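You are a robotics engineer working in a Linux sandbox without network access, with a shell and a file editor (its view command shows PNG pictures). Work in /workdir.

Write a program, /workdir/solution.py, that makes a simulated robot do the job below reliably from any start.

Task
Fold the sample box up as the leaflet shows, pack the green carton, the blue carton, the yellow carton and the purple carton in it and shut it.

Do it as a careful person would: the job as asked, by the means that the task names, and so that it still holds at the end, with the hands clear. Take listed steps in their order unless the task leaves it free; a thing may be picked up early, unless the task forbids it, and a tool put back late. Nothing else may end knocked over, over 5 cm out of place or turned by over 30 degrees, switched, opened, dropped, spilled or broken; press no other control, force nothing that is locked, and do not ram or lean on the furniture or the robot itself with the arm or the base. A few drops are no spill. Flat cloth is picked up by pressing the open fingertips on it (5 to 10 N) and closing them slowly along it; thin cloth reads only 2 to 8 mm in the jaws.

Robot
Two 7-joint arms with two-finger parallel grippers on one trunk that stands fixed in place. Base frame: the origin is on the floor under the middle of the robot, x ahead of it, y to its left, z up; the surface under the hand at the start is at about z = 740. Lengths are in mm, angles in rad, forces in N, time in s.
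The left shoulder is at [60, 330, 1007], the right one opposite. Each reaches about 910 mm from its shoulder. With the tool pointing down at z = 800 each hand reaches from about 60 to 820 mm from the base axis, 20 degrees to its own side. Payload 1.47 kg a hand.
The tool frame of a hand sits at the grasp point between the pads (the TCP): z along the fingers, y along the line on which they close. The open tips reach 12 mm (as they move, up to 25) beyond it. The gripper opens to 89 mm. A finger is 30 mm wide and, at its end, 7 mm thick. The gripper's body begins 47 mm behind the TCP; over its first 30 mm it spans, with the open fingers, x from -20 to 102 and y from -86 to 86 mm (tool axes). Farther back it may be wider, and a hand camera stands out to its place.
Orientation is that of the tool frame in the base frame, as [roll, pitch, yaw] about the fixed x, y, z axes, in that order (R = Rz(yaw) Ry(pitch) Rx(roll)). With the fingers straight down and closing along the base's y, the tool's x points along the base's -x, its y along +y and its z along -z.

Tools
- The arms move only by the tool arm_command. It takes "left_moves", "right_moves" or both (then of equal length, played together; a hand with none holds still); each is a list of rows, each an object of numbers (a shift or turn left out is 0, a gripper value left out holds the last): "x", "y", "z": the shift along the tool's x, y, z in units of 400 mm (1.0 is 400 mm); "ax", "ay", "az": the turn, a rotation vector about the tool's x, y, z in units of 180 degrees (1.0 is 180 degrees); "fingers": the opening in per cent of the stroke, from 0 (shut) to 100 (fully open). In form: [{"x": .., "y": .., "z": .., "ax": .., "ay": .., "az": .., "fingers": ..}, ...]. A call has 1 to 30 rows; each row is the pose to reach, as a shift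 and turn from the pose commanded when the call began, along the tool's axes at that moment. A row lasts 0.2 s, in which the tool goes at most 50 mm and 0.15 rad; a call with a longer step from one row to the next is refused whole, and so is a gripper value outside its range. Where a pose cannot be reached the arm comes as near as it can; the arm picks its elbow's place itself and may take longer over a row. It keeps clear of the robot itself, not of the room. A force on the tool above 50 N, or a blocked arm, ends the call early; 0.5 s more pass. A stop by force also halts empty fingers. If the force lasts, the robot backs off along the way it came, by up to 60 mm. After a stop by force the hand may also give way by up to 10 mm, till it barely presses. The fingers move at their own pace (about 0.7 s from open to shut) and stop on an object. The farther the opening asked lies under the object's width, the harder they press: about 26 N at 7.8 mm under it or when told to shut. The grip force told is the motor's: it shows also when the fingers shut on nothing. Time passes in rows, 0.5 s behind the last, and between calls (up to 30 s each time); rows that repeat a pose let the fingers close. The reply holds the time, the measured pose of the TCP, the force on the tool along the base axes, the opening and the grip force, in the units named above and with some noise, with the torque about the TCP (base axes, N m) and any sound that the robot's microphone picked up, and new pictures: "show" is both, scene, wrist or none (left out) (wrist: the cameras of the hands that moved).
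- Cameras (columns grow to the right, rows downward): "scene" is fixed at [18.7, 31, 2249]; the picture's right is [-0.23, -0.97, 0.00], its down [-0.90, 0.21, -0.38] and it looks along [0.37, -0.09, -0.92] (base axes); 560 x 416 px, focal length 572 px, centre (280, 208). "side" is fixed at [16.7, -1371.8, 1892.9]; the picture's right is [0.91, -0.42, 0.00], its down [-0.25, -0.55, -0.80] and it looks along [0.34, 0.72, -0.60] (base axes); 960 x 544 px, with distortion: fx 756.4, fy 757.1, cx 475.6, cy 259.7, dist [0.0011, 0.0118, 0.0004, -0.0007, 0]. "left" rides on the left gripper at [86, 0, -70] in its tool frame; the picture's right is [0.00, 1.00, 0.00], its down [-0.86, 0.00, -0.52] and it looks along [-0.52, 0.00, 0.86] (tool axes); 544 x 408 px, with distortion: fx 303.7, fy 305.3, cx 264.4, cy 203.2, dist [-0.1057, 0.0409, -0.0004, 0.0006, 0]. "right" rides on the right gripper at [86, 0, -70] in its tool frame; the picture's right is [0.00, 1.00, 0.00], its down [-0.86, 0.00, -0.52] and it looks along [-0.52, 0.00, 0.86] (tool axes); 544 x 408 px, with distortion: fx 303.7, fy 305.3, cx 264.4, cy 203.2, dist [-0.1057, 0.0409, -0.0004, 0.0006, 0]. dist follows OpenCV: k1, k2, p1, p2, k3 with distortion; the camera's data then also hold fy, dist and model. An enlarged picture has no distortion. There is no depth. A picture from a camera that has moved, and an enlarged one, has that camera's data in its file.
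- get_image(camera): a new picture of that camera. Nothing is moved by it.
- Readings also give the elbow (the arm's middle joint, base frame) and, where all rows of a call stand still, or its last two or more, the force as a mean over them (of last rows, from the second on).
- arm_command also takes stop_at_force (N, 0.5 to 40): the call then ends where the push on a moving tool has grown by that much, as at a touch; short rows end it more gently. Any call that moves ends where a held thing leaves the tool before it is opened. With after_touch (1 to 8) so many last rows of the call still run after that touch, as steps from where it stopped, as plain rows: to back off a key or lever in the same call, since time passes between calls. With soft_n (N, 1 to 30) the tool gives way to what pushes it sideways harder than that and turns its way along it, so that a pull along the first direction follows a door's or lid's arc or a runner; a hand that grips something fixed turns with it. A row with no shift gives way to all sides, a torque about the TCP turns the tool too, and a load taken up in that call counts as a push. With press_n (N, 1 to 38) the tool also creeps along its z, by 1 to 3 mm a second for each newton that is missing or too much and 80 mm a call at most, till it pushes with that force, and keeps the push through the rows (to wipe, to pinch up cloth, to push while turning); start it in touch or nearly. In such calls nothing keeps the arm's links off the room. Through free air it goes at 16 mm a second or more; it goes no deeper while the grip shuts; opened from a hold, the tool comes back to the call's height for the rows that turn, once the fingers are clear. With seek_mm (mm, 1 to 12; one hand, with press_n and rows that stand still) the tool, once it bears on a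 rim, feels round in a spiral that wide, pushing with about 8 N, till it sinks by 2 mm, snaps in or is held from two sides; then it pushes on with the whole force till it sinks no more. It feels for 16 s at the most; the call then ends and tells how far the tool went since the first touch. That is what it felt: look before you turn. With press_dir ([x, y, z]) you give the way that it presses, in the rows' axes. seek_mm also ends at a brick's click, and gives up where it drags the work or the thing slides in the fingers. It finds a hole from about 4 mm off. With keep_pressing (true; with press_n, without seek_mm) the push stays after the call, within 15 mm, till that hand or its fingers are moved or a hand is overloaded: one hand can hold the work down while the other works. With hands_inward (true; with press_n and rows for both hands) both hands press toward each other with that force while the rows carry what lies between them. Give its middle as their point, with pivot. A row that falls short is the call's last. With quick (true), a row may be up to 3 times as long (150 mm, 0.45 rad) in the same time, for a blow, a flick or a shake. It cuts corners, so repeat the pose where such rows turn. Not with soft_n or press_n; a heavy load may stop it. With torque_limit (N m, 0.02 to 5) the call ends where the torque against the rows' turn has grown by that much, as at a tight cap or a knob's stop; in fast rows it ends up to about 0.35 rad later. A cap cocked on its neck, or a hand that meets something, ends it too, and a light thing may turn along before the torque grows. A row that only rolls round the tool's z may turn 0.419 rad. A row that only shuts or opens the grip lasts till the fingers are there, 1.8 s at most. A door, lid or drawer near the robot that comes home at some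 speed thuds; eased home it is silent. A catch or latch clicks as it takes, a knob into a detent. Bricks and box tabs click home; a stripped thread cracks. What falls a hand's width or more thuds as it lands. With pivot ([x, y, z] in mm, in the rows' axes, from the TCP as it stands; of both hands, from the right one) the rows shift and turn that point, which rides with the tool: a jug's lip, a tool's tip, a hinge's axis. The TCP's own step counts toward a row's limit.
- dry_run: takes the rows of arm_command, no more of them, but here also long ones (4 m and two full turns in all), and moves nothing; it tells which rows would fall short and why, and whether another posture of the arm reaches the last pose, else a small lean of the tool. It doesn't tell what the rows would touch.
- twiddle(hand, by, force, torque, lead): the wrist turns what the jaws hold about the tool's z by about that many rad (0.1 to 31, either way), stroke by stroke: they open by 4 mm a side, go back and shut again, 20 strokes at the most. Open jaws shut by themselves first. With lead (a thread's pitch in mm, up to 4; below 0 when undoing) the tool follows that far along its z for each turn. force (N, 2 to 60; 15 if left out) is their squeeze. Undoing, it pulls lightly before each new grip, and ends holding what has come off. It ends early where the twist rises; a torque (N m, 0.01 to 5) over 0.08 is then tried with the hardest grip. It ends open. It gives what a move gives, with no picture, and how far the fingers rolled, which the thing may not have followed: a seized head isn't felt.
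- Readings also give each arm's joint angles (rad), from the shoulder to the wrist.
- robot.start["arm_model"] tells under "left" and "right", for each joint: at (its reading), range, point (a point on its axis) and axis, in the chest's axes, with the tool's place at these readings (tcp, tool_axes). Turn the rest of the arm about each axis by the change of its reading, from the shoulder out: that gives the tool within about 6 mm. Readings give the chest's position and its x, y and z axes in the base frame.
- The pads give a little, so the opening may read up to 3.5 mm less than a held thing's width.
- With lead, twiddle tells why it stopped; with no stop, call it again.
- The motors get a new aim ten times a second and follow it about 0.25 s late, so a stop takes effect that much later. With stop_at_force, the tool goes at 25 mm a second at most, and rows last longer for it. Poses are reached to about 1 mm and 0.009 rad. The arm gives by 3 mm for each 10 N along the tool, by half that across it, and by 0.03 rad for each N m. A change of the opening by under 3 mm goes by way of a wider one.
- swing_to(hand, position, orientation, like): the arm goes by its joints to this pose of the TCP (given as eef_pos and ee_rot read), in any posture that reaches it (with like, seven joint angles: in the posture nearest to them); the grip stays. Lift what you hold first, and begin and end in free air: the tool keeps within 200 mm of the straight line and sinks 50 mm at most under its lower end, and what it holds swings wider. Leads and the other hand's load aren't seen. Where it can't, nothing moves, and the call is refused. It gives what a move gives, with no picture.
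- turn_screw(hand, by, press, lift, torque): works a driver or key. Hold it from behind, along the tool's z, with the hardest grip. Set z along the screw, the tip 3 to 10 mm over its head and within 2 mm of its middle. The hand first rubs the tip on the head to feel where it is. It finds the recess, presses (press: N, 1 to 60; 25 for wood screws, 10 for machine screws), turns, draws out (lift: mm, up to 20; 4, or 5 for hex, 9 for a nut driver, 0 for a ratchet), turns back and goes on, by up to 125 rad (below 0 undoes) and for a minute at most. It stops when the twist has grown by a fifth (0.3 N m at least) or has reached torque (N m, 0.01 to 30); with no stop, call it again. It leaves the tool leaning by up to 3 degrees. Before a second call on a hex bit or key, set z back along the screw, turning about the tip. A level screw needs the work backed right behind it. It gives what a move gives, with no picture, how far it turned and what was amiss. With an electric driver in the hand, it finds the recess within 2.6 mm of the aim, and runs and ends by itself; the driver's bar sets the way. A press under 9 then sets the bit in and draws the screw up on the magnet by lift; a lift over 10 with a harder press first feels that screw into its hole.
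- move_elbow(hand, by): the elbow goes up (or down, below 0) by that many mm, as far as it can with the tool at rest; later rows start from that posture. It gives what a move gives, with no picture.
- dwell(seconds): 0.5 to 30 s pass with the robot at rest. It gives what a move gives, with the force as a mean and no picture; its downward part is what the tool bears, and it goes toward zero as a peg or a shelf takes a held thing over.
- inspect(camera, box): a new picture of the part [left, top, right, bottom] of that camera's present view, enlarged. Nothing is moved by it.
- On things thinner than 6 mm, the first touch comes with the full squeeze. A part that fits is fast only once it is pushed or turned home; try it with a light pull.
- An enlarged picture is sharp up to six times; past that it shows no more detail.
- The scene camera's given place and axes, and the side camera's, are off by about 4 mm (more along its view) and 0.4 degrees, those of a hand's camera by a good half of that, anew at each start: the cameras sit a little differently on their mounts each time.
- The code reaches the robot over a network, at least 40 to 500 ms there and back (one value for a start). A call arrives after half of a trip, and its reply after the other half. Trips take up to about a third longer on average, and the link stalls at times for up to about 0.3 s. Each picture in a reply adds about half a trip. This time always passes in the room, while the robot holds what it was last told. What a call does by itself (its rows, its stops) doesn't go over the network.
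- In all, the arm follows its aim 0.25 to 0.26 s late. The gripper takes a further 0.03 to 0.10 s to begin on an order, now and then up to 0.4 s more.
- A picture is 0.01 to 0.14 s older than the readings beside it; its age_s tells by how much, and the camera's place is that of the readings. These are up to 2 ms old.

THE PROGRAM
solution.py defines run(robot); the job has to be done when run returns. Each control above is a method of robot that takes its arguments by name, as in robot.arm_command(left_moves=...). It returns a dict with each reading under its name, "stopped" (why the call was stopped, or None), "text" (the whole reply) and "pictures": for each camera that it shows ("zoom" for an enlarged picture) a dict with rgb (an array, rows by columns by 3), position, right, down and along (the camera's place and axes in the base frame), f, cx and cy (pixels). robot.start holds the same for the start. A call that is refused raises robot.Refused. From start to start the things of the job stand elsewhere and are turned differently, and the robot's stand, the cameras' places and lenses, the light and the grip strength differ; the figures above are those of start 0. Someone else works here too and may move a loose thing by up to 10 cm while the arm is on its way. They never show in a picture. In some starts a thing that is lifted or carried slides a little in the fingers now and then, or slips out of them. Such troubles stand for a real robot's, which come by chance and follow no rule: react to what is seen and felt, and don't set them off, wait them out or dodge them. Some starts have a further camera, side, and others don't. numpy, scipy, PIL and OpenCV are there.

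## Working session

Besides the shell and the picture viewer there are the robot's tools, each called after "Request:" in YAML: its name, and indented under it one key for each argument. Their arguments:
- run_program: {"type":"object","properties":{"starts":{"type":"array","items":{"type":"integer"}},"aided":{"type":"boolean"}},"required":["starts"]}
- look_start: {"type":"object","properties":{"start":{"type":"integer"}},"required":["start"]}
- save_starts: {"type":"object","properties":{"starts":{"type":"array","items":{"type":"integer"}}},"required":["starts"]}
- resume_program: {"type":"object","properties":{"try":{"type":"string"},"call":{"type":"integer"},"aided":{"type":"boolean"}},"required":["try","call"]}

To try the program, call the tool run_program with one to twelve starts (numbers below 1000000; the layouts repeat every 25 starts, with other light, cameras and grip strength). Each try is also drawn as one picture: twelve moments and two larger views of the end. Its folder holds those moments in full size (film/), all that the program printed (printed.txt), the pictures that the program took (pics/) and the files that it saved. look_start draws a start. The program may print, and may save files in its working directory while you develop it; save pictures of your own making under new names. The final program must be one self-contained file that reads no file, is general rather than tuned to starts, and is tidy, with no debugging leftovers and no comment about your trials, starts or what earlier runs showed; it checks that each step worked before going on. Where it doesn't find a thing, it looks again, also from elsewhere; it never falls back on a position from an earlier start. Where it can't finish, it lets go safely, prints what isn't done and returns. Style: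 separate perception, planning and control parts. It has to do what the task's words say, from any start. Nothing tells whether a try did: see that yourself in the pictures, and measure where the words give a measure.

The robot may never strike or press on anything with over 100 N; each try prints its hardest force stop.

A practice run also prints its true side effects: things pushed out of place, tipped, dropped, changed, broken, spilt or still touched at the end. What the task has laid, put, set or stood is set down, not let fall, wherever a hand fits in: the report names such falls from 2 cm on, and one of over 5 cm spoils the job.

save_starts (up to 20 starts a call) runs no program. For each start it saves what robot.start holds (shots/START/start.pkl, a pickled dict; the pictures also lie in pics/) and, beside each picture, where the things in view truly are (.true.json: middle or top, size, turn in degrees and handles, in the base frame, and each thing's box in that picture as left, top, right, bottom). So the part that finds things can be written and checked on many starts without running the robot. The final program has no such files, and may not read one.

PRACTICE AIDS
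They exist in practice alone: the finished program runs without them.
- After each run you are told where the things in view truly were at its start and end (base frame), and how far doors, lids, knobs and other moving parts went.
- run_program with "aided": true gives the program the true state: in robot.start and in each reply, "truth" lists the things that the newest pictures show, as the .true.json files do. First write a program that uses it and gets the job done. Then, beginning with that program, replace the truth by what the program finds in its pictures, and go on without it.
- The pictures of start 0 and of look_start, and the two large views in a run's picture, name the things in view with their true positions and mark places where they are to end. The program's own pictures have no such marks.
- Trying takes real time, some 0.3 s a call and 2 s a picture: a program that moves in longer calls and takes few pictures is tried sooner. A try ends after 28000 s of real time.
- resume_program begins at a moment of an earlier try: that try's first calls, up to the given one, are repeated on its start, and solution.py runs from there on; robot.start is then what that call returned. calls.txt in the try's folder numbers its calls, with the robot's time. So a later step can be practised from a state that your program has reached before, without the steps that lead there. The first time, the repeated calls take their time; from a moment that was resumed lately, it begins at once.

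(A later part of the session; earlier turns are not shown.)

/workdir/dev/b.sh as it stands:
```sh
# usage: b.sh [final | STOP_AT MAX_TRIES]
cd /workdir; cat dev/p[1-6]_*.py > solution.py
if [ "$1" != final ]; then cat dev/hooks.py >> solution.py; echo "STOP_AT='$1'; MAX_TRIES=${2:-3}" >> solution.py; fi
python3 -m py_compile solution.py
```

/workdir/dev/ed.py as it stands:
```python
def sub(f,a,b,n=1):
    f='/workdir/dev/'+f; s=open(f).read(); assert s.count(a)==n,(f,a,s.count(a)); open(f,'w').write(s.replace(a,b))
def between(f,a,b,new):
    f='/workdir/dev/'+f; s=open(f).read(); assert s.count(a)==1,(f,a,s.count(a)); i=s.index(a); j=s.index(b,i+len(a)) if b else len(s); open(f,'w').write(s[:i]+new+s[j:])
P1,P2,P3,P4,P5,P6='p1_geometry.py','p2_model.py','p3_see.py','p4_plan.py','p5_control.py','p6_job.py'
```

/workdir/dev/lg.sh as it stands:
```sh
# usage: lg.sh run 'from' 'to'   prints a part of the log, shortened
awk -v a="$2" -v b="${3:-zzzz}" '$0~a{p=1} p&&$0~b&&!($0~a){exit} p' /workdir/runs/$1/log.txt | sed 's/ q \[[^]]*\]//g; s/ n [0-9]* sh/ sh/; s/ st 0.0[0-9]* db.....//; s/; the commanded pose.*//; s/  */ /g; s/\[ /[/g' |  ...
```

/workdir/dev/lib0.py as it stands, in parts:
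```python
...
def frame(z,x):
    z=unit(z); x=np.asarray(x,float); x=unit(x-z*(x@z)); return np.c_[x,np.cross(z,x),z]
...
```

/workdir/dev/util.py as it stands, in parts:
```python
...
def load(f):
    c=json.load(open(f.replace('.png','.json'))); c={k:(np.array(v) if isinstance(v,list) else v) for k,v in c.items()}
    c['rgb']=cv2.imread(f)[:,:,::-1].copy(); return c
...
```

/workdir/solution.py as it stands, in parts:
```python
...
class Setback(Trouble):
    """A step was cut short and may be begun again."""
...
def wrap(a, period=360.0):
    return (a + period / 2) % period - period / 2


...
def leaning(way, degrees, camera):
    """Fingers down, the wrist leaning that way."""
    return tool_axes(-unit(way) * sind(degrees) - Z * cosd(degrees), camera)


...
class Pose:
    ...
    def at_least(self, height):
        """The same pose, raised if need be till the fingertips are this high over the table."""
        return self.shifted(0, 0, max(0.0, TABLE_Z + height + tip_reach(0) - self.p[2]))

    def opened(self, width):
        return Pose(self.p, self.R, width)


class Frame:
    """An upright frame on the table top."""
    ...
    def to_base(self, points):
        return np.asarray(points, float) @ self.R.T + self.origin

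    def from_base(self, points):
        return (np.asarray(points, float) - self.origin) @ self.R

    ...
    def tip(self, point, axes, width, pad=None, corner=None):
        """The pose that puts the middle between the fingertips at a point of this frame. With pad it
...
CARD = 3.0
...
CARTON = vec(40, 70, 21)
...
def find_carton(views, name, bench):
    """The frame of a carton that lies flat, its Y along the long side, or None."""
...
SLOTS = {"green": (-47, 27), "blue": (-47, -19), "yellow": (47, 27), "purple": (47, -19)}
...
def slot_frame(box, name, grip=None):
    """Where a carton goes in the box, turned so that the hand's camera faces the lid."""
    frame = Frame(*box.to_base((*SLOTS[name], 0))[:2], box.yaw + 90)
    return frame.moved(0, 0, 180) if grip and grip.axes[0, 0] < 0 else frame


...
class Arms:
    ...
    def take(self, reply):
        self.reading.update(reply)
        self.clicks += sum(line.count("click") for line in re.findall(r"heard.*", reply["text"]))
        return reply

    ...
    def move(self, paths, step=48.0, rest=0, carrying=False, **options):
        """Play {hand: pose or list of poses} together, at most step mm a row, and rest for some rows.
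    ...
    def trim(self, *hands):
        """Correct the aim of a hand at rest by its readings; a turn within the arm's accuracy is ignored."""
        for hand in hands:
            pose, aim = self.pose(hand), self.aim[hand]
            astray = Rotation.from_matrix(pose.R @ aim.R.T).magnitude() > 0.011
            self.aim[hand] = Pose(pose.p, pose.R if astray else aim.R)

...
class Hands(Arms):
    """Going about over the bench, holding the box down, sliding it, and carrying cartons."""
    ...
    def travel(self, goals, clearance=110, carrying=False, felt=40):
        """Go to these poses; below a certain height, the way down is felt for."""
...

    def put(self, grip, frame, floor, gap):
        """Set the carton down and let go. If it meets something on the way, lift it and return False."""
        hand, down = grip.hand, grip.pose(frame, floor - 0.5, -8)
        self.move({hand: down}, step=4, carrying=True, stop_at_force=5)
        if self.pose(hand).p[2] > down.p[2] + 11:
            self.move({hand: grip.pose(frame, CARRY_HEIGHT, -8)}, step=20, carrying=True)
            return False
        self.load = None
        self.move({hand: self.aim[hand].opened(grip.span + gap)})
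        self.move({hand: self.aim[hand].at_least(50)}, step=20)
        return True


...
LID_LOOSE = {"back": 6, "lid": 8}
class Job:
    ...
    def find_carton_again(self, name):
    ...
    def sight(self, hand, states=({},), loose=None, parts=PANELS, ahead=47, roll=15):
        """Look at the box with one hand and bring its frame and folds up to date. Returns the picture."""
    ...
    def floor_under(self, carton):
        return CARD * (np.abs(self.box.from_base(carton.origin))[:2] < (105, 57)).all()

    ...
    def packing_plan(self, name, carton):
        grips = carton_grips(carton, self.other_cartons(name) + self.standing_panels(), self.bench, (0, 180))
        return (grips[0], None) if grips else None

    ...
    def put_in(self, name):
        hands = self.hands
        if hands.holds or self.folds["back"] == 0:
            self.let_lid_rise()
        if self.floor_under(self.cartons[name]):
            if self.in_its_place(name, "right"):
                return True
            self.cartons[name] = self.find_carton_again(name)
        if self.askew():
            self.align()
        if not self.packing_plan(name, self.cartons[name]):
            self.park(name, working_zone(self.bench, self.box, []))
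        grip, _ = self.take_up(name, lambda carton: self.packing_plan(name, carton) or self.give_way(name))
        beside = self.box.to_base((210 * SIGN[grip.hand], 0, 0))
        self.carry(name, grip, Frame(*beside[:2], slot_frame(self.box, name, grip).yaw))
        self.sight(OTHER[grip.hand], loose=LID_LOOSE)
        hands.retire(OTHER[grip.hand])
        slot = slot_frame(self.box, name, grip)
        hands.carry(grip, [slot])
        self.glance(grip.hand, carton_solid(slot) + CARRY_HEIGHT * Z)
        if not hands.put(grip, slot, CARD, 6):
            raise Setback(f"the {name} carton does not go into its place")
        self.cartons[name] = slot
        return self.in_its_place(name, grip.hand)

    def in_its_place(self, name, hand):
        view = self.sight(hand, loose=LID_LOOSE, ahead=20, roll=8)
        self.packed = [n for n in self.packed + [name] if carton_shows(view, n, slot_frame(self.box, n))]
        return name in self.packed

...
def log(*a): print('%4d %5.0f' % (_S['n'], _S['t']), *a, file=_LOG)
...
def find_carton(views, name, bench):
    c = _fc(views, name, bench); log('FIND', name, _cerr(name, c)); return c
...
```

```bash
cd /workdir; W=200 sh dev/lg.sh 057_start27 'STEP shut' | head -40; grep SHOWS runs/057_start27/log.txt | tail -4; W=200 sh dev/lg.sh 057_start29 'STEP shut' | head -40; ls runs/057_start27/pics | tail -5
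```

```text
 382 989 STEP shut 0
 383 994 . shut/retire R tip [304.2 142.8 189.5] F [0. -0.1 0.4] w 89.1 g 0
 384 1001 . approach/travel L tip [-36.7 -83.1 49.8] F [0.2 0.1 -0.1] w 0.0 g 17 R tip [22.9 185.6 46.9] F [-0.1 -0.2 0.5] w 80.1 g 0
 385 1002 . approach/travel L tip [-33. -87.4 52. ] F [-0.2 -0.3 -0.2] w 0.0 g 16 R tip [22.6 188.8 28.6] F [-0.4 -0.4 0.5] w 80.1 g 0
 386 1002 GLANCE mat 575 card 15406 ratio 0.037
 387 1007 . shut/swing_over L tip [-13.4 -78. 22.6] F [0.2 -1.7 1.1] w 0.0 g 17 R tip [23.7 150.2 31. ] F [0.8 1.7 1.5] w 80.3 g 2
 388 1010 . shut/swing_over R tip [21.3 26.9 124.9] F [-0.3 0.6 0.1] w 79.8 g 0
 389 1014 . shut/swing_over (l F [-1.3 -3.2 0.9]) R tip [21.8 -41.6 105.6] F [2.6 3.9 7.2] w 63.5 g 4
 390 1016 . shut/swing_over R tip [23.4 -61.8 74.9] F [0.1 -2.4 2.5] w 64.7 g 0
 391 1023 . shut/back_up L tip [-77. 107.7 75.9] F [-0.2 0.9 -0.1] w 0.0 g 17 (r F [-0.6 -2.6 3. ])
 392 1025 . shut/back_up L tip [38.3 85.5 12.4] F [-0.2 0.6 0.1] w 0.0 g 18 (r F [-0.5 -2.4 2.1])
 393 1027 . shut/back_up L tip [30.7 78.1 15.1] F [-0.3 4.7 0. ] w 0.0 g 17 (r F [-0.2 -3. 2. ])
 394 1030 . shut/tuck (l F [-1.7 4.7 -0.2]) R tip [23.7 -44.3 70.2] F [1.7 -5. 4.3] w 40.7 g 4
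 395 1033 . shut/tuck L tip [31.2 73. 15.6] F [0.2 -0.7 0. ] w 0.0 g 17 R tip [24.2 -23.2 63.2] F [0.4 0.6 0.8] w 43.0 g 5
 396 1034 . shut/tuck L tip [30.8 74.2 15.9] F [-0.9 1.9 0.5] w 0.0 g 17 R tip [23.8 -25.9 62.7] F [2.7 -2.2 2.6] w 41.1 g 3
 397 1038 . shut/tuck (l F [-0.6 3.1 0.4]) R tip [22.8 -28.9 49.2] F [2.3 -3.8 2.1] w 40.5 g 3
 398 1040 . shut/tuck L tip [30.8 74.3 15.9] F [-0.9 3.5 -0.4] w 0.0 g 17 R tip [23. -29.7 46.7] F [0.3 -3.2 1.6] w 40.5 g 3
 399 1042 . shut/tuck L tip [30.2 75.3 15.8] F [0.5 1.2 -0.7] w 0.0 g 17 R tip [22.8 -35.2 45.2] F [0.1 -3. 2.2] w 39.7 g 1
 400 1043 . shut/tuck L tip [30. 75.5 15.7] F [-0.2 0.1 0.6] w 0.0 g 16 R tip [22.3 -35.8 46.5] F [-0.2 0.2 2.4] w 38.6 g 0
 400 1043 ! stopped in row 3 (right hand): the held thing left the tool
 401 1045 . shut/tuck L tip [34.3 75.1 14.8] F [0. -0.1 -0.3] w 0.0 g 17 R tip [22.2 -36.2 43.8] F [1.6 -0.1 3.7] w 39.1 g 1
 402 1046 . shut/tuck L tip [34.1 75.3 14.9] F [-0.2 -0.1 -0.2] w 0.0 g 17 R tip [21.8 -35.2 43. ] F [1.1 2.9 4.3] w 39.7 g 2
 403 1051 . tuck/wait dwell (r F [-0.7 2.6 4.4])
 404 1054 . shut/tuck R tip [22.7 -37.5 66.5] F [-0.2 -0. 0.5] w 38.4 g 0
 405 1058 . shut/tuck L tip [-194.7 73.5 164. ] F [1.1 0.2 -0.6] w 0.0 g 17
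 406 1060 . shut/retire L tip [-354.2 85.8 189.3] F [1. -0.4 0.9] w 88.8 g 0
 407 1064 . sight/travel R tip [180.7 19.6 181.6] F [0.5 -0.4 -0.5] w 88.8 g 0
 408 1064 SEE ok at 366 -12 -95.1 moved [-4. 6.4 -0.5] err [-2. -0.7 -0.3] sh 0.97 bw=86/86 lid=89/87 fl=49/88
 409 1069 . shut/retire R tip [308.1 150.4 188.1] F [-0.2 0.8 -0.6] w 88.8 g 0
 410 1070 . shut/retire R tip [308.1 150.2 187.9] F [-0.5 0.7 -0.6] w 88.8 g 0
 411 1073 . retire/swing swing_to R tip [305.9 149.2 188.9] F [0.2 0.6 -0.2] w 88.8 g 0
 382   989 SHOWS green True ('400 27 -5', array([ 0.2,  1.6, -0.7]), (753.0, 0))
 382   989 SHOWS blue True ('354 30 -5', array([ 2.4, -1.7,  0.3]), (753.0, 0))
 382   989 SHOWS yellow True ('393 -67 -5', array([-1.4,  0.9, -0.7]), (753.0, 0))
 382   989 SHOWS purple True ('347 -63 -5', array([-1.3,  2.6, -0.7]), (753.0, 0))
 344 724 STEP shut 0
 345 728 . shut/retire R tip [306.2 132. 187.8] F [0.4 0.6 0.1] w 88.8 g 0
 346 734 . approach/travel L tip [-33.9 -84.1 55.1] F [-0.2 -0.3 0.1] w 0.0 g 20 R tip [19.2 189.7 49.2] F [0. -0.3 -0.1] w 79.6 g 0
 347 736 . approach/travel L tip [-35.3 -84.2 51.9] F [-0.4 -1.5 0.1] w 0.0 g 20 R tip [23.5 187.3 27.5] F [0.4 0.2 0.1] w 79.6 g 0
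 348 736 GLANCE mat 572 card 14112 ratio 0.041
 349 740 . shut/swing_over L tip [-14.6 -76.1 21.6] F [-0.1 -1.9 0. ] w 0.0 g 20 R tip [23.9 151.3 30.7] F [1.4 3.4 2.2] w 80.9 g 3
 350 742 . shut/swing_over R tip [22.8 25.7 123.9] F [0.3 0.4 0.5] w 80.0 g 0
 351 746 . shut/swing_over R tip [23.9 -43.5 101. ] F [-0.9 1.1 1. ] w 62.6 g 0
 352 748 . shut/swing_over R tip [24.1 -62.2 72. ] F [-0.2 1.3 1.8] w 62.6 g 0
 353 755 . shut/back_up L tip [-79.7 110.9 77.3] F [0.1 -0.1 0.4] w 0.0 g 20
 354 756 . shut/back_up L tip [31.3 90. 14.5] F [0.2 0.4 -0.6] w 0.0 g 19
 355 758 . shut/back_up L tip [36.1 75.7 14.1] F [-0.3 1.9 0.6] w 0.0 g 22
 356 760 . shut/tuck R tip [24.5 -42.9 65.9] F [-0.8 -0.4 0.7] w 38.5 g 0
 357 763 . shut/tuck L tip [35.5 77. 14.3] F [0.2 5.8 0. ] w 0.0 g 22 R tip [24.4 -25.9 60. ] F [-0.4 -6.2 2.6] w 38.6 g 3
 358 764 . shut/tuck L tip [35.4 77.2 14.3] F [0.4 5.1 -0.3] w 0.0 g 22 R tip [24.3 -25.1 60.3] F [1. -6.3 2.2] w 39.0 g 4
 359 765 . shut/tuck L tip [35.4 77.3 14.3] F [0. 6.8 -0.1] w 0.0 g 22 R tip [24.6 -22.8 59.9] F [-1.3 -6.7 3.3] w 39.0 g 4
 360 767 . shut/tuck (l F [0. 4.8 0.1]) R tip [24.4 -25.5 46.7] F [0.8 -6. 1.4] w 38.6 g 3
 361 768 . shut/tuck L tip [35.2 77.1 14.3] F [-0.2 6.2 0.2] w 0.0 g 22 R tip [24. -24.8 47. ] F [2.2 -6. 4.8] w 40.8 g 6
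 362 770 . shut/tuck L tip [36.3 73.3 14.2] F [-0.2 0.5 0.1] w 0.0 g 22 R tip [22.9 -34.5 46.8] F [-0.1 0.1 0.6] w 37.7 g 0
 362 770 ! stopped in row 5 (right hand): the held thing left the tool
 363 770 . shut/tuck L tip [35.1 74. 14. ] F [0.1 -0.4 -0.2] w 0.0 g 20 R tip [22. -34.6 44.8] F [0.9 0.7 3.4] w 38.4 g 1
 364 772 . shut/tuck L tip [34.7 74.5 14.1] F [0.2 0.3 -0.2] w 0.0 g 19 R tip [21.4 -38.3 44.3] F [0.5 1.3 1. ] w 38.1 g 0
 365 773 . shut/tuck L tip [34.8 74.8 14. ] F [0.4 1.8 -0.1] w 0.0 g 22 R tip [21.3 -38.9 43.2] F [0.7 -1.5 0.7] w 38.1 g 0
 366 778 . tuck/wait dwell 
 367 779 . shut/tuck R tip [21.9 -38.9 67.4] F [-0.6 0.1 0.2] w 37.9 g 0
 368 783 . shut/tuck L tip [-195.2 76.3 163.9] F [0.3 -0.1 1.2] w 0.0 g 20
 369 785 . shut/retire L tip [-351.3 107.8 190.1] F [-0.1 0.7 0.4] w 88.9 g 0
 370 789 . sight/travel R tip [181. 14.4 180.6] F [0.6 -0.7 -0.1] w 88.8 g 0
 371 789 SEE ok at 362 -17 266.7 moved [-3.2 0.2 -1.1] err [0.8 -0.5 -0.1] sh 0.96 wt=92/86 iw=86/92 bw=87/86 lid=93/94 fl=48/85 rw=96/102
 372 792 . shut/retire R tip [305.7 141. 189.2] F [-0.3 -0.3 0.8] w 88.8 g 0
 373 793 . shut/retire R tip [306. 140.8 189.2] F [0.5 -0.2 -1.1] w 88.8 g 0
 374 795 . retire/swing swing_to R tip [304.6 141.3 188.5] F [0.1 0.6 0. ] w 88.8 g 0
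435_right.png
439_left.json
439_left.png
462_right.json
462_right.png
```

```bash
cd /workdir; cat > /tmp/e.py <<'EOF'
exec(open('/workdir/dev/ed.py').read())
sub(P5,'''    def put(self, grip, frame, floor, gap):''','''    def draw_over(self, hand, carton, goal):
        """Press the fingertips on a carton's top and draw it over the floor of the box."""
        start, end = (frame.tip((0, 0, CARD + CARTON[2] + 3), leaning(X, 0, X), 30) for frame in (carton, goal))
        self.travel({hand: start})
        self.move({hand: [start] * 6 + [end]}, step=3, rest=2, press_n=4)
        self.trim(hand)
        self.move({hand: self.aim[hand].at_least(60)}, step=15)

    def put(self, grip, frame, floor, gap):''')
sub(P6,'''        if self.floor_under(self.cartons[name]):
            if self.in_its_place(name, "right"):
                return True
            self.cartons[name] = self.find_carton_again(name)
''','''        if self.floor_under(self.cartons[name]) and self.put_straight(name):
            return True
''')
sub(P6,'''    def in_its_place(self, name, hand):''','''    def put_straight(self, name):
        """See how a carton has come to lie in the box, and draw it to its place if the fingers can't get
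        round it. Returns whether it is in its place; if not, it is to be picked up again."""
        hand = "left" if SLOTS[name][0] < 0 else "right"
        for _ in range(3):
            view = self.sight(hand, loose=LID_LOOSE, ahead=20, roll=8)
            seen, slot = find_carton([view], name, self.bench) or self.find_carton_again(name), slot_frame(self.box, name)
            turn = wrap(seen.yaw - slot.yaw, 180)
            self.cartons[name] = Frame(seen.x, seen.y, slot.yaw + turn)
            if math.hypot(seen.x - slot.x, seen.y - slot.y) < 5 and abs(turn) < 6:
                return self.in_its_place(name, hand)
            if self.packing_plan(name, seen) or not self.floor_under(seen):
                break
            self.hands.draw_over(hand, self.cartons[name], slot)
        return False

    def in_its_place(self, name, hand):''')
EOF
python3 /tmp/e.py
cat > dev/x_drop2.py <<'EOF'

_carry0=Hands.carry
_DROPS={0:((69,0,0),(62,0,0),(72,0,0),(66,0,0)),1:((60,0,12),(68,0,0),(55,3,-15),(74,0,0)),2:((76,0,0),(52,0,0),(65,-6,10),(60,0,0)),3:((66,5,0),(72,0,6),(47,0,0),(70,2,0))}
def _carry(self,grip,frames):
    j=_S['job']; name=[n for n in SLOTS if n not in j.packed][0]
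    if j.folds.get('flap') and len(frames)==1 and abs(j.box.from_base(frames[0].origin)[0])<60 and ('d'+name) not in _S:
        _S['d'+name]=1; k=_S.setdefault('k',int(abs(self.robot.start['right_eef_pos'][0]*10))%4)
        x,dy,da=_DROPS[k][list(SLOTS).index(name)]; s=np.sign(SLOTS[name][0])
        f=Frame(*j.box.to_base((s*x,SLOTS[name][1]*(210-x)/163+dy,0))[:2],frames[0].yaw+da)
        _carry0(self,grip,[f]); log('DROP',name,s*x,dy,da)
        self.move({grip.hand:self.aim[grip.hand].opened(88)}); self.load=None
        self.move({grip.hand:self.aim[grip.hand].at_least(120)})
        self.take(self.robot.get_image(camera=grip.hand)); t=_S['truth'][name+' carton']; log('LANDED',j.box.from_base(t['centre']),t['yaw'],t['tilt'])
        raise Setback('forced drop')
    return _carry0(self,grip,frames)
Hands.carry=_carry
EOF
sh dev/b.sh '' 8; cat dev/x_drop2.py >> solution.py; python3 - <<'EOF'
import pickle,glob
for s in sorted(glob.glob('/workdir/shots/*/start.pkl')):
    d=pickle.load(open(s,'rb')); print(s.split('/')[-2], int(abs(d['right_eef_pos'][0]*10))%4, end=' | ')
EOF
```

```text
0 3 | 1 2 | 10 0 | 11 1 | 12 3 | 13 3 | 14 0 | 15 2 | 16 2 | 17 1 | 18 0 | 19 2 | 2 2 | 20 0 | 21 0 | 22 2 | 23 1 | 24 0 | 3 0 | 4 3 | 5 1 | 6 0 | 7 2 | 8 0 | 9 3 | 
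```

Request:
run_program:
  starts: [21,23,22,12]
  aided: true

```text
start 21: the program ran to its end; ended at 697 s after 270 calls; force stops 0; side effects: green carton was let fall 4 cm into its place; picture: runs/062_start21/film.png
truly, at the start (base frame, mm): sample box middle [392.0, 76.0, 742.0], turned 161.0 degrees; green carton middle [610.0, 322.0, 750.0], turned -50.0 degrees; sample box inside top [392.0, 75.0, 743.0], turned 161.0 degrees; blue carton middle [366.0, 302.0, 750.0], turned -175.0 degrees; yellow carton middle [521.0, -268.0, 750.0], turned -91.0 degrees; purple carton middle [319.0, -286.0, 750.0], turned -29.0 degrees; sample box inner wall middle [430.0, 188.0, 742.0], turned to 0.0 degrees (shut 90.0, open 0.0); sample box wall top middle [424.0, 169.0, 742.0], turned to 0.0 degrees (shut 90.0, open 0.0); sample box front wall middle [417.0, 149.0, 742.0], turned to -0.0 degrees (shut 90.0, open 0.0); box leaflet middle [749.0, -64.0, 873.0], turned -87.0 degrees; sample box left lid wing middle [453.0, -103.0, 742.0], turned to 0.0 degrees (shut 90.0, open 0.0); sample box left front ear middle [534.0, 110.0, 742.0], turned to -0.0 degrees (shut 90.0, open 0.0); sample box right front ear middle [300.0, 189.0, 742.0], turned to -0.0 degrees (shut 90.0, open 0.0); sample box left back ear middle [486.0, -35.0, 742.0], turned to 0.0 degrees (shut 90.0, open 0.0); sample box left side middle [510.0, 37.0, 742.0], turned to -0.0 degrees (shut 90.0, open 0.0); sample box right side middle [275.0, 116.0, 742.0], turned to -0.0 degrees (shut 90.0, open 0.0)
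truly, at the end (base frame, mm): sample box middle [327.0, -75.0, 741.0], turned -93.0 degrees; green carton middle [355.0, -8.0, 753.0], turned 177.0 degrees; sample box inside top [329.0, -75.0, 743.0], turned -93.0 degrees; blue carton middle [366.0, 302.0, 750.0], turned -175.0 degrees; yellow carton middle [521.0, -268.0, 750.0], turned -91.0 degrees; purple carton middle [319.0, -286.0, 750.0], turned -29.0 degrees; sample box right lid wing middle [462.0, -182.0, 782.0], turned to 102.0 degrees (shut 90.0, open 0.0); yellow plug middle [438.0, -506.0, 746.0], turned 177.0 degrees; sample box right back ear middle [378.0, -164.0, 758.0], turned to 91.6 degrees (shut 90.0, open 0.0); blue plug middle [401.0, -494.0, 746.0], turned 177.0 degrees; black plug middle [364.0, -482.0, 746.0], turned 177.0 degrees; sample box lid flap middle [524.0, -86.0, 804.0], turned to 46.6 degrees (shut 90.0, open 0.0); sample box right side middle [321.0, -181.0, 759.0], turned to 91.2 degrees (shut 90.0, open 0.0); green plug middle [327.0, -482.0, 746.0], turned 177.0 degrees; sample box lid middle [470.0, -83.0, 770.0], turned to 14.0 degrees (shut 90.0, open 0.0); sample box back wall middle [404.0, -80.0, 745.0], turned to 10.1 degrees (shut 90.0, open 0.0)
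truly, parts that move: sample box inner wall turns from 90 (shut) to 0 (open) degrees: 0 at the start, -0.1 to 110.9 on the way, 88.2 at the end; sample box wall top turns from 90 (shut) to 0 (open) degrees: 0 at the start, 0 to 98.5 on the way, 90.6 at the end; sample box front wall turns from 90 (shut) to 0 (open) degrees: -0 at the start, -0 to 91.9 on the way, 89.1 at the end; sample box left lid wing turns from 90 (shut) to 0 (open) degrees: 0 at the start, 0 to 170.7 on the way, 101.2 at the end; sample box left front ear turns from 90 (shut) to 0 (open) degrees: -0 at the start, -76.9 to 171.3 on the way, 89.4 at the end; sample box right front ear turns from 90 (shut) to 0 (open) degrees: -0 at the start, -78.9 to 170.6 on the way, 89.4 at the end; sample box left back ear turns from 90 (shut) to 0 (open) degrees: 0 at the start, -76.8 to 171 on the way, 91.3 at the end; sample box left side turns from 90 (shut) to 0 (open) degrees: -0 at the start, -0 to 159.8 on the way, 90.9 at the end
 setback forced drop
retry pack green 2 t 640.4
 setback there is no way to put a carton aside
Could not pack the green carton: there is no way to put a carton aside.
Not done: pack the green carton; pack the blue carton; pack the yellow carton; pack the purple carton; shut the lid.

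start 23: the program ran to its end; ended at 749 s after 289 calls; force stops 0; side effects: green carton was let fall 3 cm into its place; picture: runs/062_start23/film.png
truly, at the start (base frame, mm): sample box middle [597.0, 49.0, 742.0], turned 76.0 degrees; green carton middle [606.0, 242.0, 750.0], turned -95.0 degrees; sample box inside top [596.0, 50.0, 743.0], turned 76.0 degrees; blue carton middle [465.0, 304.0, 750.0], turned -130.0 degrees; yellow carton middle [448.0, -344.0, 750.0], turned -95.0 degrees; purple carton middle [609.0, -181.0, 750.0], turned 75.0 degrees; sample box left back ear middle [494.0, -52.0, 742.0], turned to 0.0 degrees (shut 90.0, open 0.0); sample box left lid wing middle [424.0, -25.0, 742.0], turned to 0.0 degrees (shut 90.0, open 0.0); sample box right lid wing middle [479.0, 197.0, 742.0], turned to 0.0 degrees (shut 90.0, open 0.0); sample box left side middle [567.0, -71.0, 742.0], turned to -0.0 degrees (shut 90.0, open 0.0); sample box lid flap middle [388.0, 102.0, 742.0], turned to -0.0 degrees (shut 90.0, open 0.0); sample box lid middle [454.0, 85.0, 742.0], turned to 0.0 degrees (shut 90.0, open 0.0); sample box right back ear middle [554.0, 188.0, 742.0], turned to 0.0 degrees (shut 90.0, open 0.0); sample box back wall middle [523.0, 68.0, 742.0], turned to -0.0 degrees (shut 90.0, open 0.0); sample box left front ear middle [642.0, -89.0, 742.0], turned to -0.0 degrees (shut 90.0, open 0.0); sample box right side middle [628.0, 170.0, 742.0], turned to -0.0 degrees (shut 90.0, open 0.0)
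truly, at the end (base frame, mm): sample box middle [405.0, -21.0, 741.0], turned -91.0 degrees; green carton middle [430.0, 36.0, 753.0], turned -167.0 degrees; sample box inside top [407.0, -21.0, 743.0], turned -91.0 degrees; blue carton middle [465.0, 304.0, 750.0], turned -130.0 degrees; yellow carton middle [448.0, -344.0, 750.0], turned -95.0 degrees; purple carton middle [640.0, -219.0, 750.0], turned 90.0 degrees; sample box right lid wing middle [543.0, -124.0, 781.0], turned to 101.7 degrees (shut 90.0, open 0.0); black plug middle [464.0, -532.0, 746.0], turned 177.0 degrees; sample box right side middle [403.0, -128.0, 759.0], turned to 90.8 degrees (shut 90.0, open 0.0); sample box right back ear middle [458.0, -109.0, 758.0], turned to 91.5 degrees (shut 90.0, open 0.0); green plug middle [427.0, -532.0, 746.0], turned 177.0 degrees; blue plug middle [501.0, -544.0, 746.0], turned 177.0 degrees; yellow plug middle [538.0, -556.0, 746.0], turned 177.0 degrees; sample box left lid wing middle [548.0, 75.0, 782.0], turned to 98.3 degrees (shut 90.0, open 0.0); sample box left side middle [408.0, 85.0, 759.0], turned to 90.6 degrees (shut 90.0, open 0.0); red plug middle [390.0, -556.0, 746.0], turned 177.0 degrees
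truly, parts that move: sample box left back ear turns from 90 (shut) to 0 (open) degrees: 0 at the start, -75.3 to 172 on the way, 91.6 at the end; sample box left lid wing turns from 90 (shut) to 0 (open) degrees: 0 at the start, 0 to 166 on the way, 98.3 at the end; sample box right lid wing turns from 90 (shut) to 0 (open) degrees: 0 at the start, 0 to 171.6 on the way, 101.7 at the end; sample box left side turns from 90 (shut) to 0 (open) degrees: -0 at the start, -0.1 to 159.3 on the way, 90.6 at the end; sample box lid flap turns from 90 (shut) to 0 (open) degrees: -0 at the start, -12.2 to 89 on the way, 46.6 at the end; sample box lid turns from 90 (shut) to 0 (open) degrees: 0 at the start, -0.2 to 62.6 on the way, 13.4 at the end; sample box right back ear turns from 90 (shut) to 0 (open) degrees: 0 at the start, -76.6 to 169.5 on the way, 91.5 at the end; sample box back wall turns from 90 (shut) to 0 (open) degrees: -0 at the start, -0 to 74.1 on the way, 10.2 at the end
 setback forced drop
retry pack green 1 t 693.8
 setback there is no way to put a carton aside
Could not pack the green carton: there is no way to put a carton aside.
Not done: pack the green carton; pack the blue carton; pack the yellow carton; pack the purple carton; shut the lid.

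start 22: the program ran to its end; ended at 717 s after 348 calls; force stops 0; side effects: blue carton was let fall 4 cm into its place; picture: runs/062_start22/film.png
truly, at the start (base frame, mm): sample box middle [421.0, 94.0, 742.0], turned -75.0 degrees; green carton middle [387.0, 315.0, 750.0], turned 5.0 degrees; sample box inside top [423.0, 94.0, 743.0], turned -75.0 degrees; blue carton middle [470.0, 280.0, 750.0], turned 55.0 degrees; yellow carton middle [484.0, -247.0, 750.0], turned 114.0 degrees; purple carton middle [696.0, -115.0, 750.0], turned -73.0 degrees; sample box right side middle [455.0, -26.0, 742.0], turned to -0.0 degrees (shut 90.0, open 0.0); sample box right front ear middle [380.0, -46.0, 742.0], turned to -0.0 degrees (shut 90.0, open 0.0); sample box right back ear middle [528.0, -5.0, 742.0], turned to 0.0 degrees (shut 90.0, open 0.0); sample box right lid wing middle [597.0, 23.0, 742.0], turned to 0.0 degrees (shut 90.0, open 0.0); sample box front wall middle [347.0, 73.0, 742.0], turned to -0.0 degrees (shut 90.0, open 0.0); sample box back wall middle [495.0, 114.0, 742.0], turned to -0.0 degrees (shut 90.0, open 0.0); sample box wall top middle [327.0, 68.0, 742.0], turned to 0.0 degrees (shut 90.0, open 0.0); sample box inner wall middle [308.0, 62.0, 742.0], turned to 0.0 degrees (shut 90.0, open 0.0); sample box lid middle [564.0, 133.0, 742.0], turned to 0.0 degrees (shut 90.0, open 0.0); sample box left back ear middle [462.0, 233.0, 742.0], turned to 0.0 degrees (shut 90.0, open 0.0)
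truly, at the end (base frame, mm): sample box middle [399.0, -28.0, 741.0], turned -92.0 degrees; green carton middle [430.0, 18.0, 753.0], turned -2.0 degrees; sample box inside top [401.0, -28.0, 743.0], turned -92.0 degrees; blue carton middle [386.0, 27.0, 753.0], turned -3.0 degrees; yellow carton middle [481.0, -260.0, 750.0], turned 90.0 degrees; purple carton middle [701.0, -108.0, 750.0], turned 180.0 degrees; black plug middle [464.0, -482.0, 746.0], turned 177.0 degrees; sample box right lid wing middle [534.0, -132.0, 784.0], turned to 101.0 degrees (shut 90.0, open 0.0); green plug middle [427.0, -482.0, 746.0], turned 177.0 degrees; blue plug middle [501.0, -494.0, 746.0], turned 177.0 degrees; sample box right side middle [396.0, -134.0, 759.0], turned to 90.2 degrees (shut 90.0, open 0.0); sample box right back ear middle [452.0, -116.0, 759.0], turned to 90.7 degrees (shut 90.0, open 0.0); red plug middle [390.0, -506.0, 746.0], turned 177.0 degrees; white plug middle [353.0, -494.0, 746.0], turned 177.0 degrees; sample box left lid wing middle [541.0, 67.0, 784.0], turned to 101.0 degrees (shut 90.0, open 0.0); sample box right front ear middle [340.0, -111.0, 759.0], turned to 89.4 degrees (shut 90.0, open 0.0)
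truly, parts that move: sample box right side turns from 90 (shut) to 0 (open) degrees: -0 at the start, -0 to 159.7 on the way, 90.2 at the end; sample box right front ear turns from 90 (shut) to 0 (open) degrees: -0 at the start, -76.5 to 171.1 on the way, 89.4 at the end; sample box right back ear turns from 90 (shut) to 0 (open) degrees: 0 at the start, -76.5 to 170.8 on the way, 90.7 at the end; sample box right lid wing turns from 90 (shut) to 0 (open) degrees: 0 at the start, 0 to 171.1 on the way, 101 at the end; sample box front wall turns from 90 (shut) to 0 (open) degrees: -0 at the start, -0 to 92 on the way, 89.1 at the end; sample box back wall turns from 90 (shut) to 0 (open) degrees: -0 at the start, -0 to 79.5 on the way, 11 at the end; sample box wall top turns from 90 (shut) to 0 (open) degrees: 0 at the start, 0 to 98.5 on the way, 90 at the end; sample box inner wall turns from 90 (shut) to 0 (open) degrees: 0 at the start, -0.2 to 111.5 on the way, 88.9 at the end
 setback forced drop
retry pack green 1 t 606.9
 setback forced drop
retry pack blue 1 t 674.0
 setback there is no way to put a carton aside
Could not pack the blue carton: there is no way to put a carton aside.
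Not done: pack the blue carton; pack the yellow carton; pack the purple carton; shut the lid.

start 12: the program ran to its end; ended at 656 s after 315 calls; force stops 1, the hardest at 50 N; side effects: blue carton was let fall 2 cm into its place; picture: runs/062_start12/film.png
truly, at the start (base frame, mm): sample box middle [598.0, 15.0, 742.0], turned -63.0 degrees; green carton middle [563.0, 297.0, 750.0], turned 41.0 degrees; sample box inside top [600.0, 16.0, 743.0], turned -63.0 degrees; blue carton middle [785.0, 309.0, 750.0], turned -59.0 degrees; yellow carton middle [578.0, -175.0, 752.0], turned 51.0 degrees; purple carton middle [621.0, -316.0, 750.0], turned 88.0 degrees; sample box inner wall middle [493.0, -39.0, 742.0], turned to -0.0 degrees (shut 90.0, open 0.0); sample box right front ear middle [586.0, -130.0, 741.0], turned to -0.0 degrees (shut 90.0, open 0.0); sample box wall top middle [511.0, -30.0, 742.0], turned to -0.0 degrees (shut 90.0, open 0.0); sample box front wall middle [530.0, -20.0, 742.0], turned to -0.0 degrees (shut 90.0, open 0.0); sample box left front ear middle [473.0, 90.0, 741.0], turned to 0.0 degrees (shut 90.0, open 0.0); sample box left side middle [541.0, 126.0, 741.0], turned to 0.0 degrees (shut 90.0, open 0.0); sample box right side middle [655.0, -95.0, 742.0], turned to -0.0 degrees (shut 90.0, open 0.0); sample box left back ear middle [609.0, 160.0, 741.0], turned to 0.0 degrees (shut 90.0, open 0.0); white plug middle [453.0, -494.0, 746.0], turned 177.0 degrees; green plug middle [527.0, -482.0, 746.0], turned 177.0 degrees
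truly, at the end (base frame, mm): sample box middle [480.0, -18.0, 741.0], turned -91.0 degrees; green carton middle [512.0, 31.0, 753.0], turned -1.0 degrees; sample box inside top [482.0, -18.0, 743.0], turned -91.0 degrees; blue carton middle [471.0, 51.0, 753.0], turned -1.0 degrees; yellow carton middle [651.0, -218.0, 750.0], turned 90.0 degrees; purple carton middle [621.0, -316.0, 750.0], turned 88.0 degrees; green plug middle [527.0, -482.0, 746.0], turned 177.0 degrees; white plug middle [453.0, -494.0, 746.0], turned 177.0 degrees; red plug middle [490.0, -506.0, 746.0], turned 177.0 degrees; sample box right side middle [477.0, -124.0, 759.0], turned to 90.3 degrees (shut 90.0, open 0.0); blue plug middle [601.0, -494.0, 746.0], turned 177.0 degrees; sample box right lid wing middle [618.0, -122.0, 782.0], turned to 99.1 degrees (shut 90.0, open 0.0); sample box right back ear middle [533.0, -106.0, 759.0], turned to 90.1 degrees (shut 90.0, open 0.0); sample box right front ear middle [422.0, -102.0, 759.0], turned to 89.4 degrees (shut 90.0, open 0.0); sample box left side middle [483.0, 88.0, 759.0], turned to 90.4 degrees (shut 90.0, open 0.0); yellow plug middle [638.0, -506.0, 746.0], turned 177.0 degrees
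truly, parts that move: sample box inner wall turns from 90 (shut) to 0 (open) degrees: -0 at the start, -0.3 to 117.9 on the way, 91.1 at the end; sample box right front ear turns from 90 (shut) to 0 (open) degrees: -0 at the start, -76.9 to 170.5 on the way, 89.4 at the end; sample box wall top turns from 90 (shut) to 0 (open) degrees: -0 at the start, -0.5 to 98.4 on the way, 87.8 at the end; sample box front wall turns from 90 (shut) to 0 (open) degrees: -0 at the start, -0 to 91.9 on the way, 89.1 at the end; sample box left front ear turns from 90 (shut) to 0 (open) degrees: 0 at the start, -74.1 to 171.2 on the way, 89.4 at the end; sample box left side turns from 90 (shut) to 0 (open) degrees: 0 at the start, 0 to 158.9 on the way, 90.4 at the end; sample box right side turns from 90 (shut) to 0 (open) degrees: -0 at the start, -0 to 159.8 on the way, 90.3 at the end; sample box left back ear turns from 90 (shut) to 0 (open) degrees: 0 at the start, -74 to 172 on the way, 90.8 at the end
 setback stopped in row 7 (left hand): the held thing left the tool; the commanded pose is now the measured one
retry pack green 1 t 517.5
 setback forced drop
retry pack blue 1 t 583.1
 setback stopped in row 8 (left hand): the force on the tool passed its limit at 50 N (the readings are from after the stop); the commanded pose is now the measured one
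retry pack blue 2 t 605.8
 setback there is no way to put a carton aside
Could not pack the blue carton: there is no way to put a carton aside.
Not done: pack the blue carton; pack the yellow carton; pack the purple carton; shut the lid.
```

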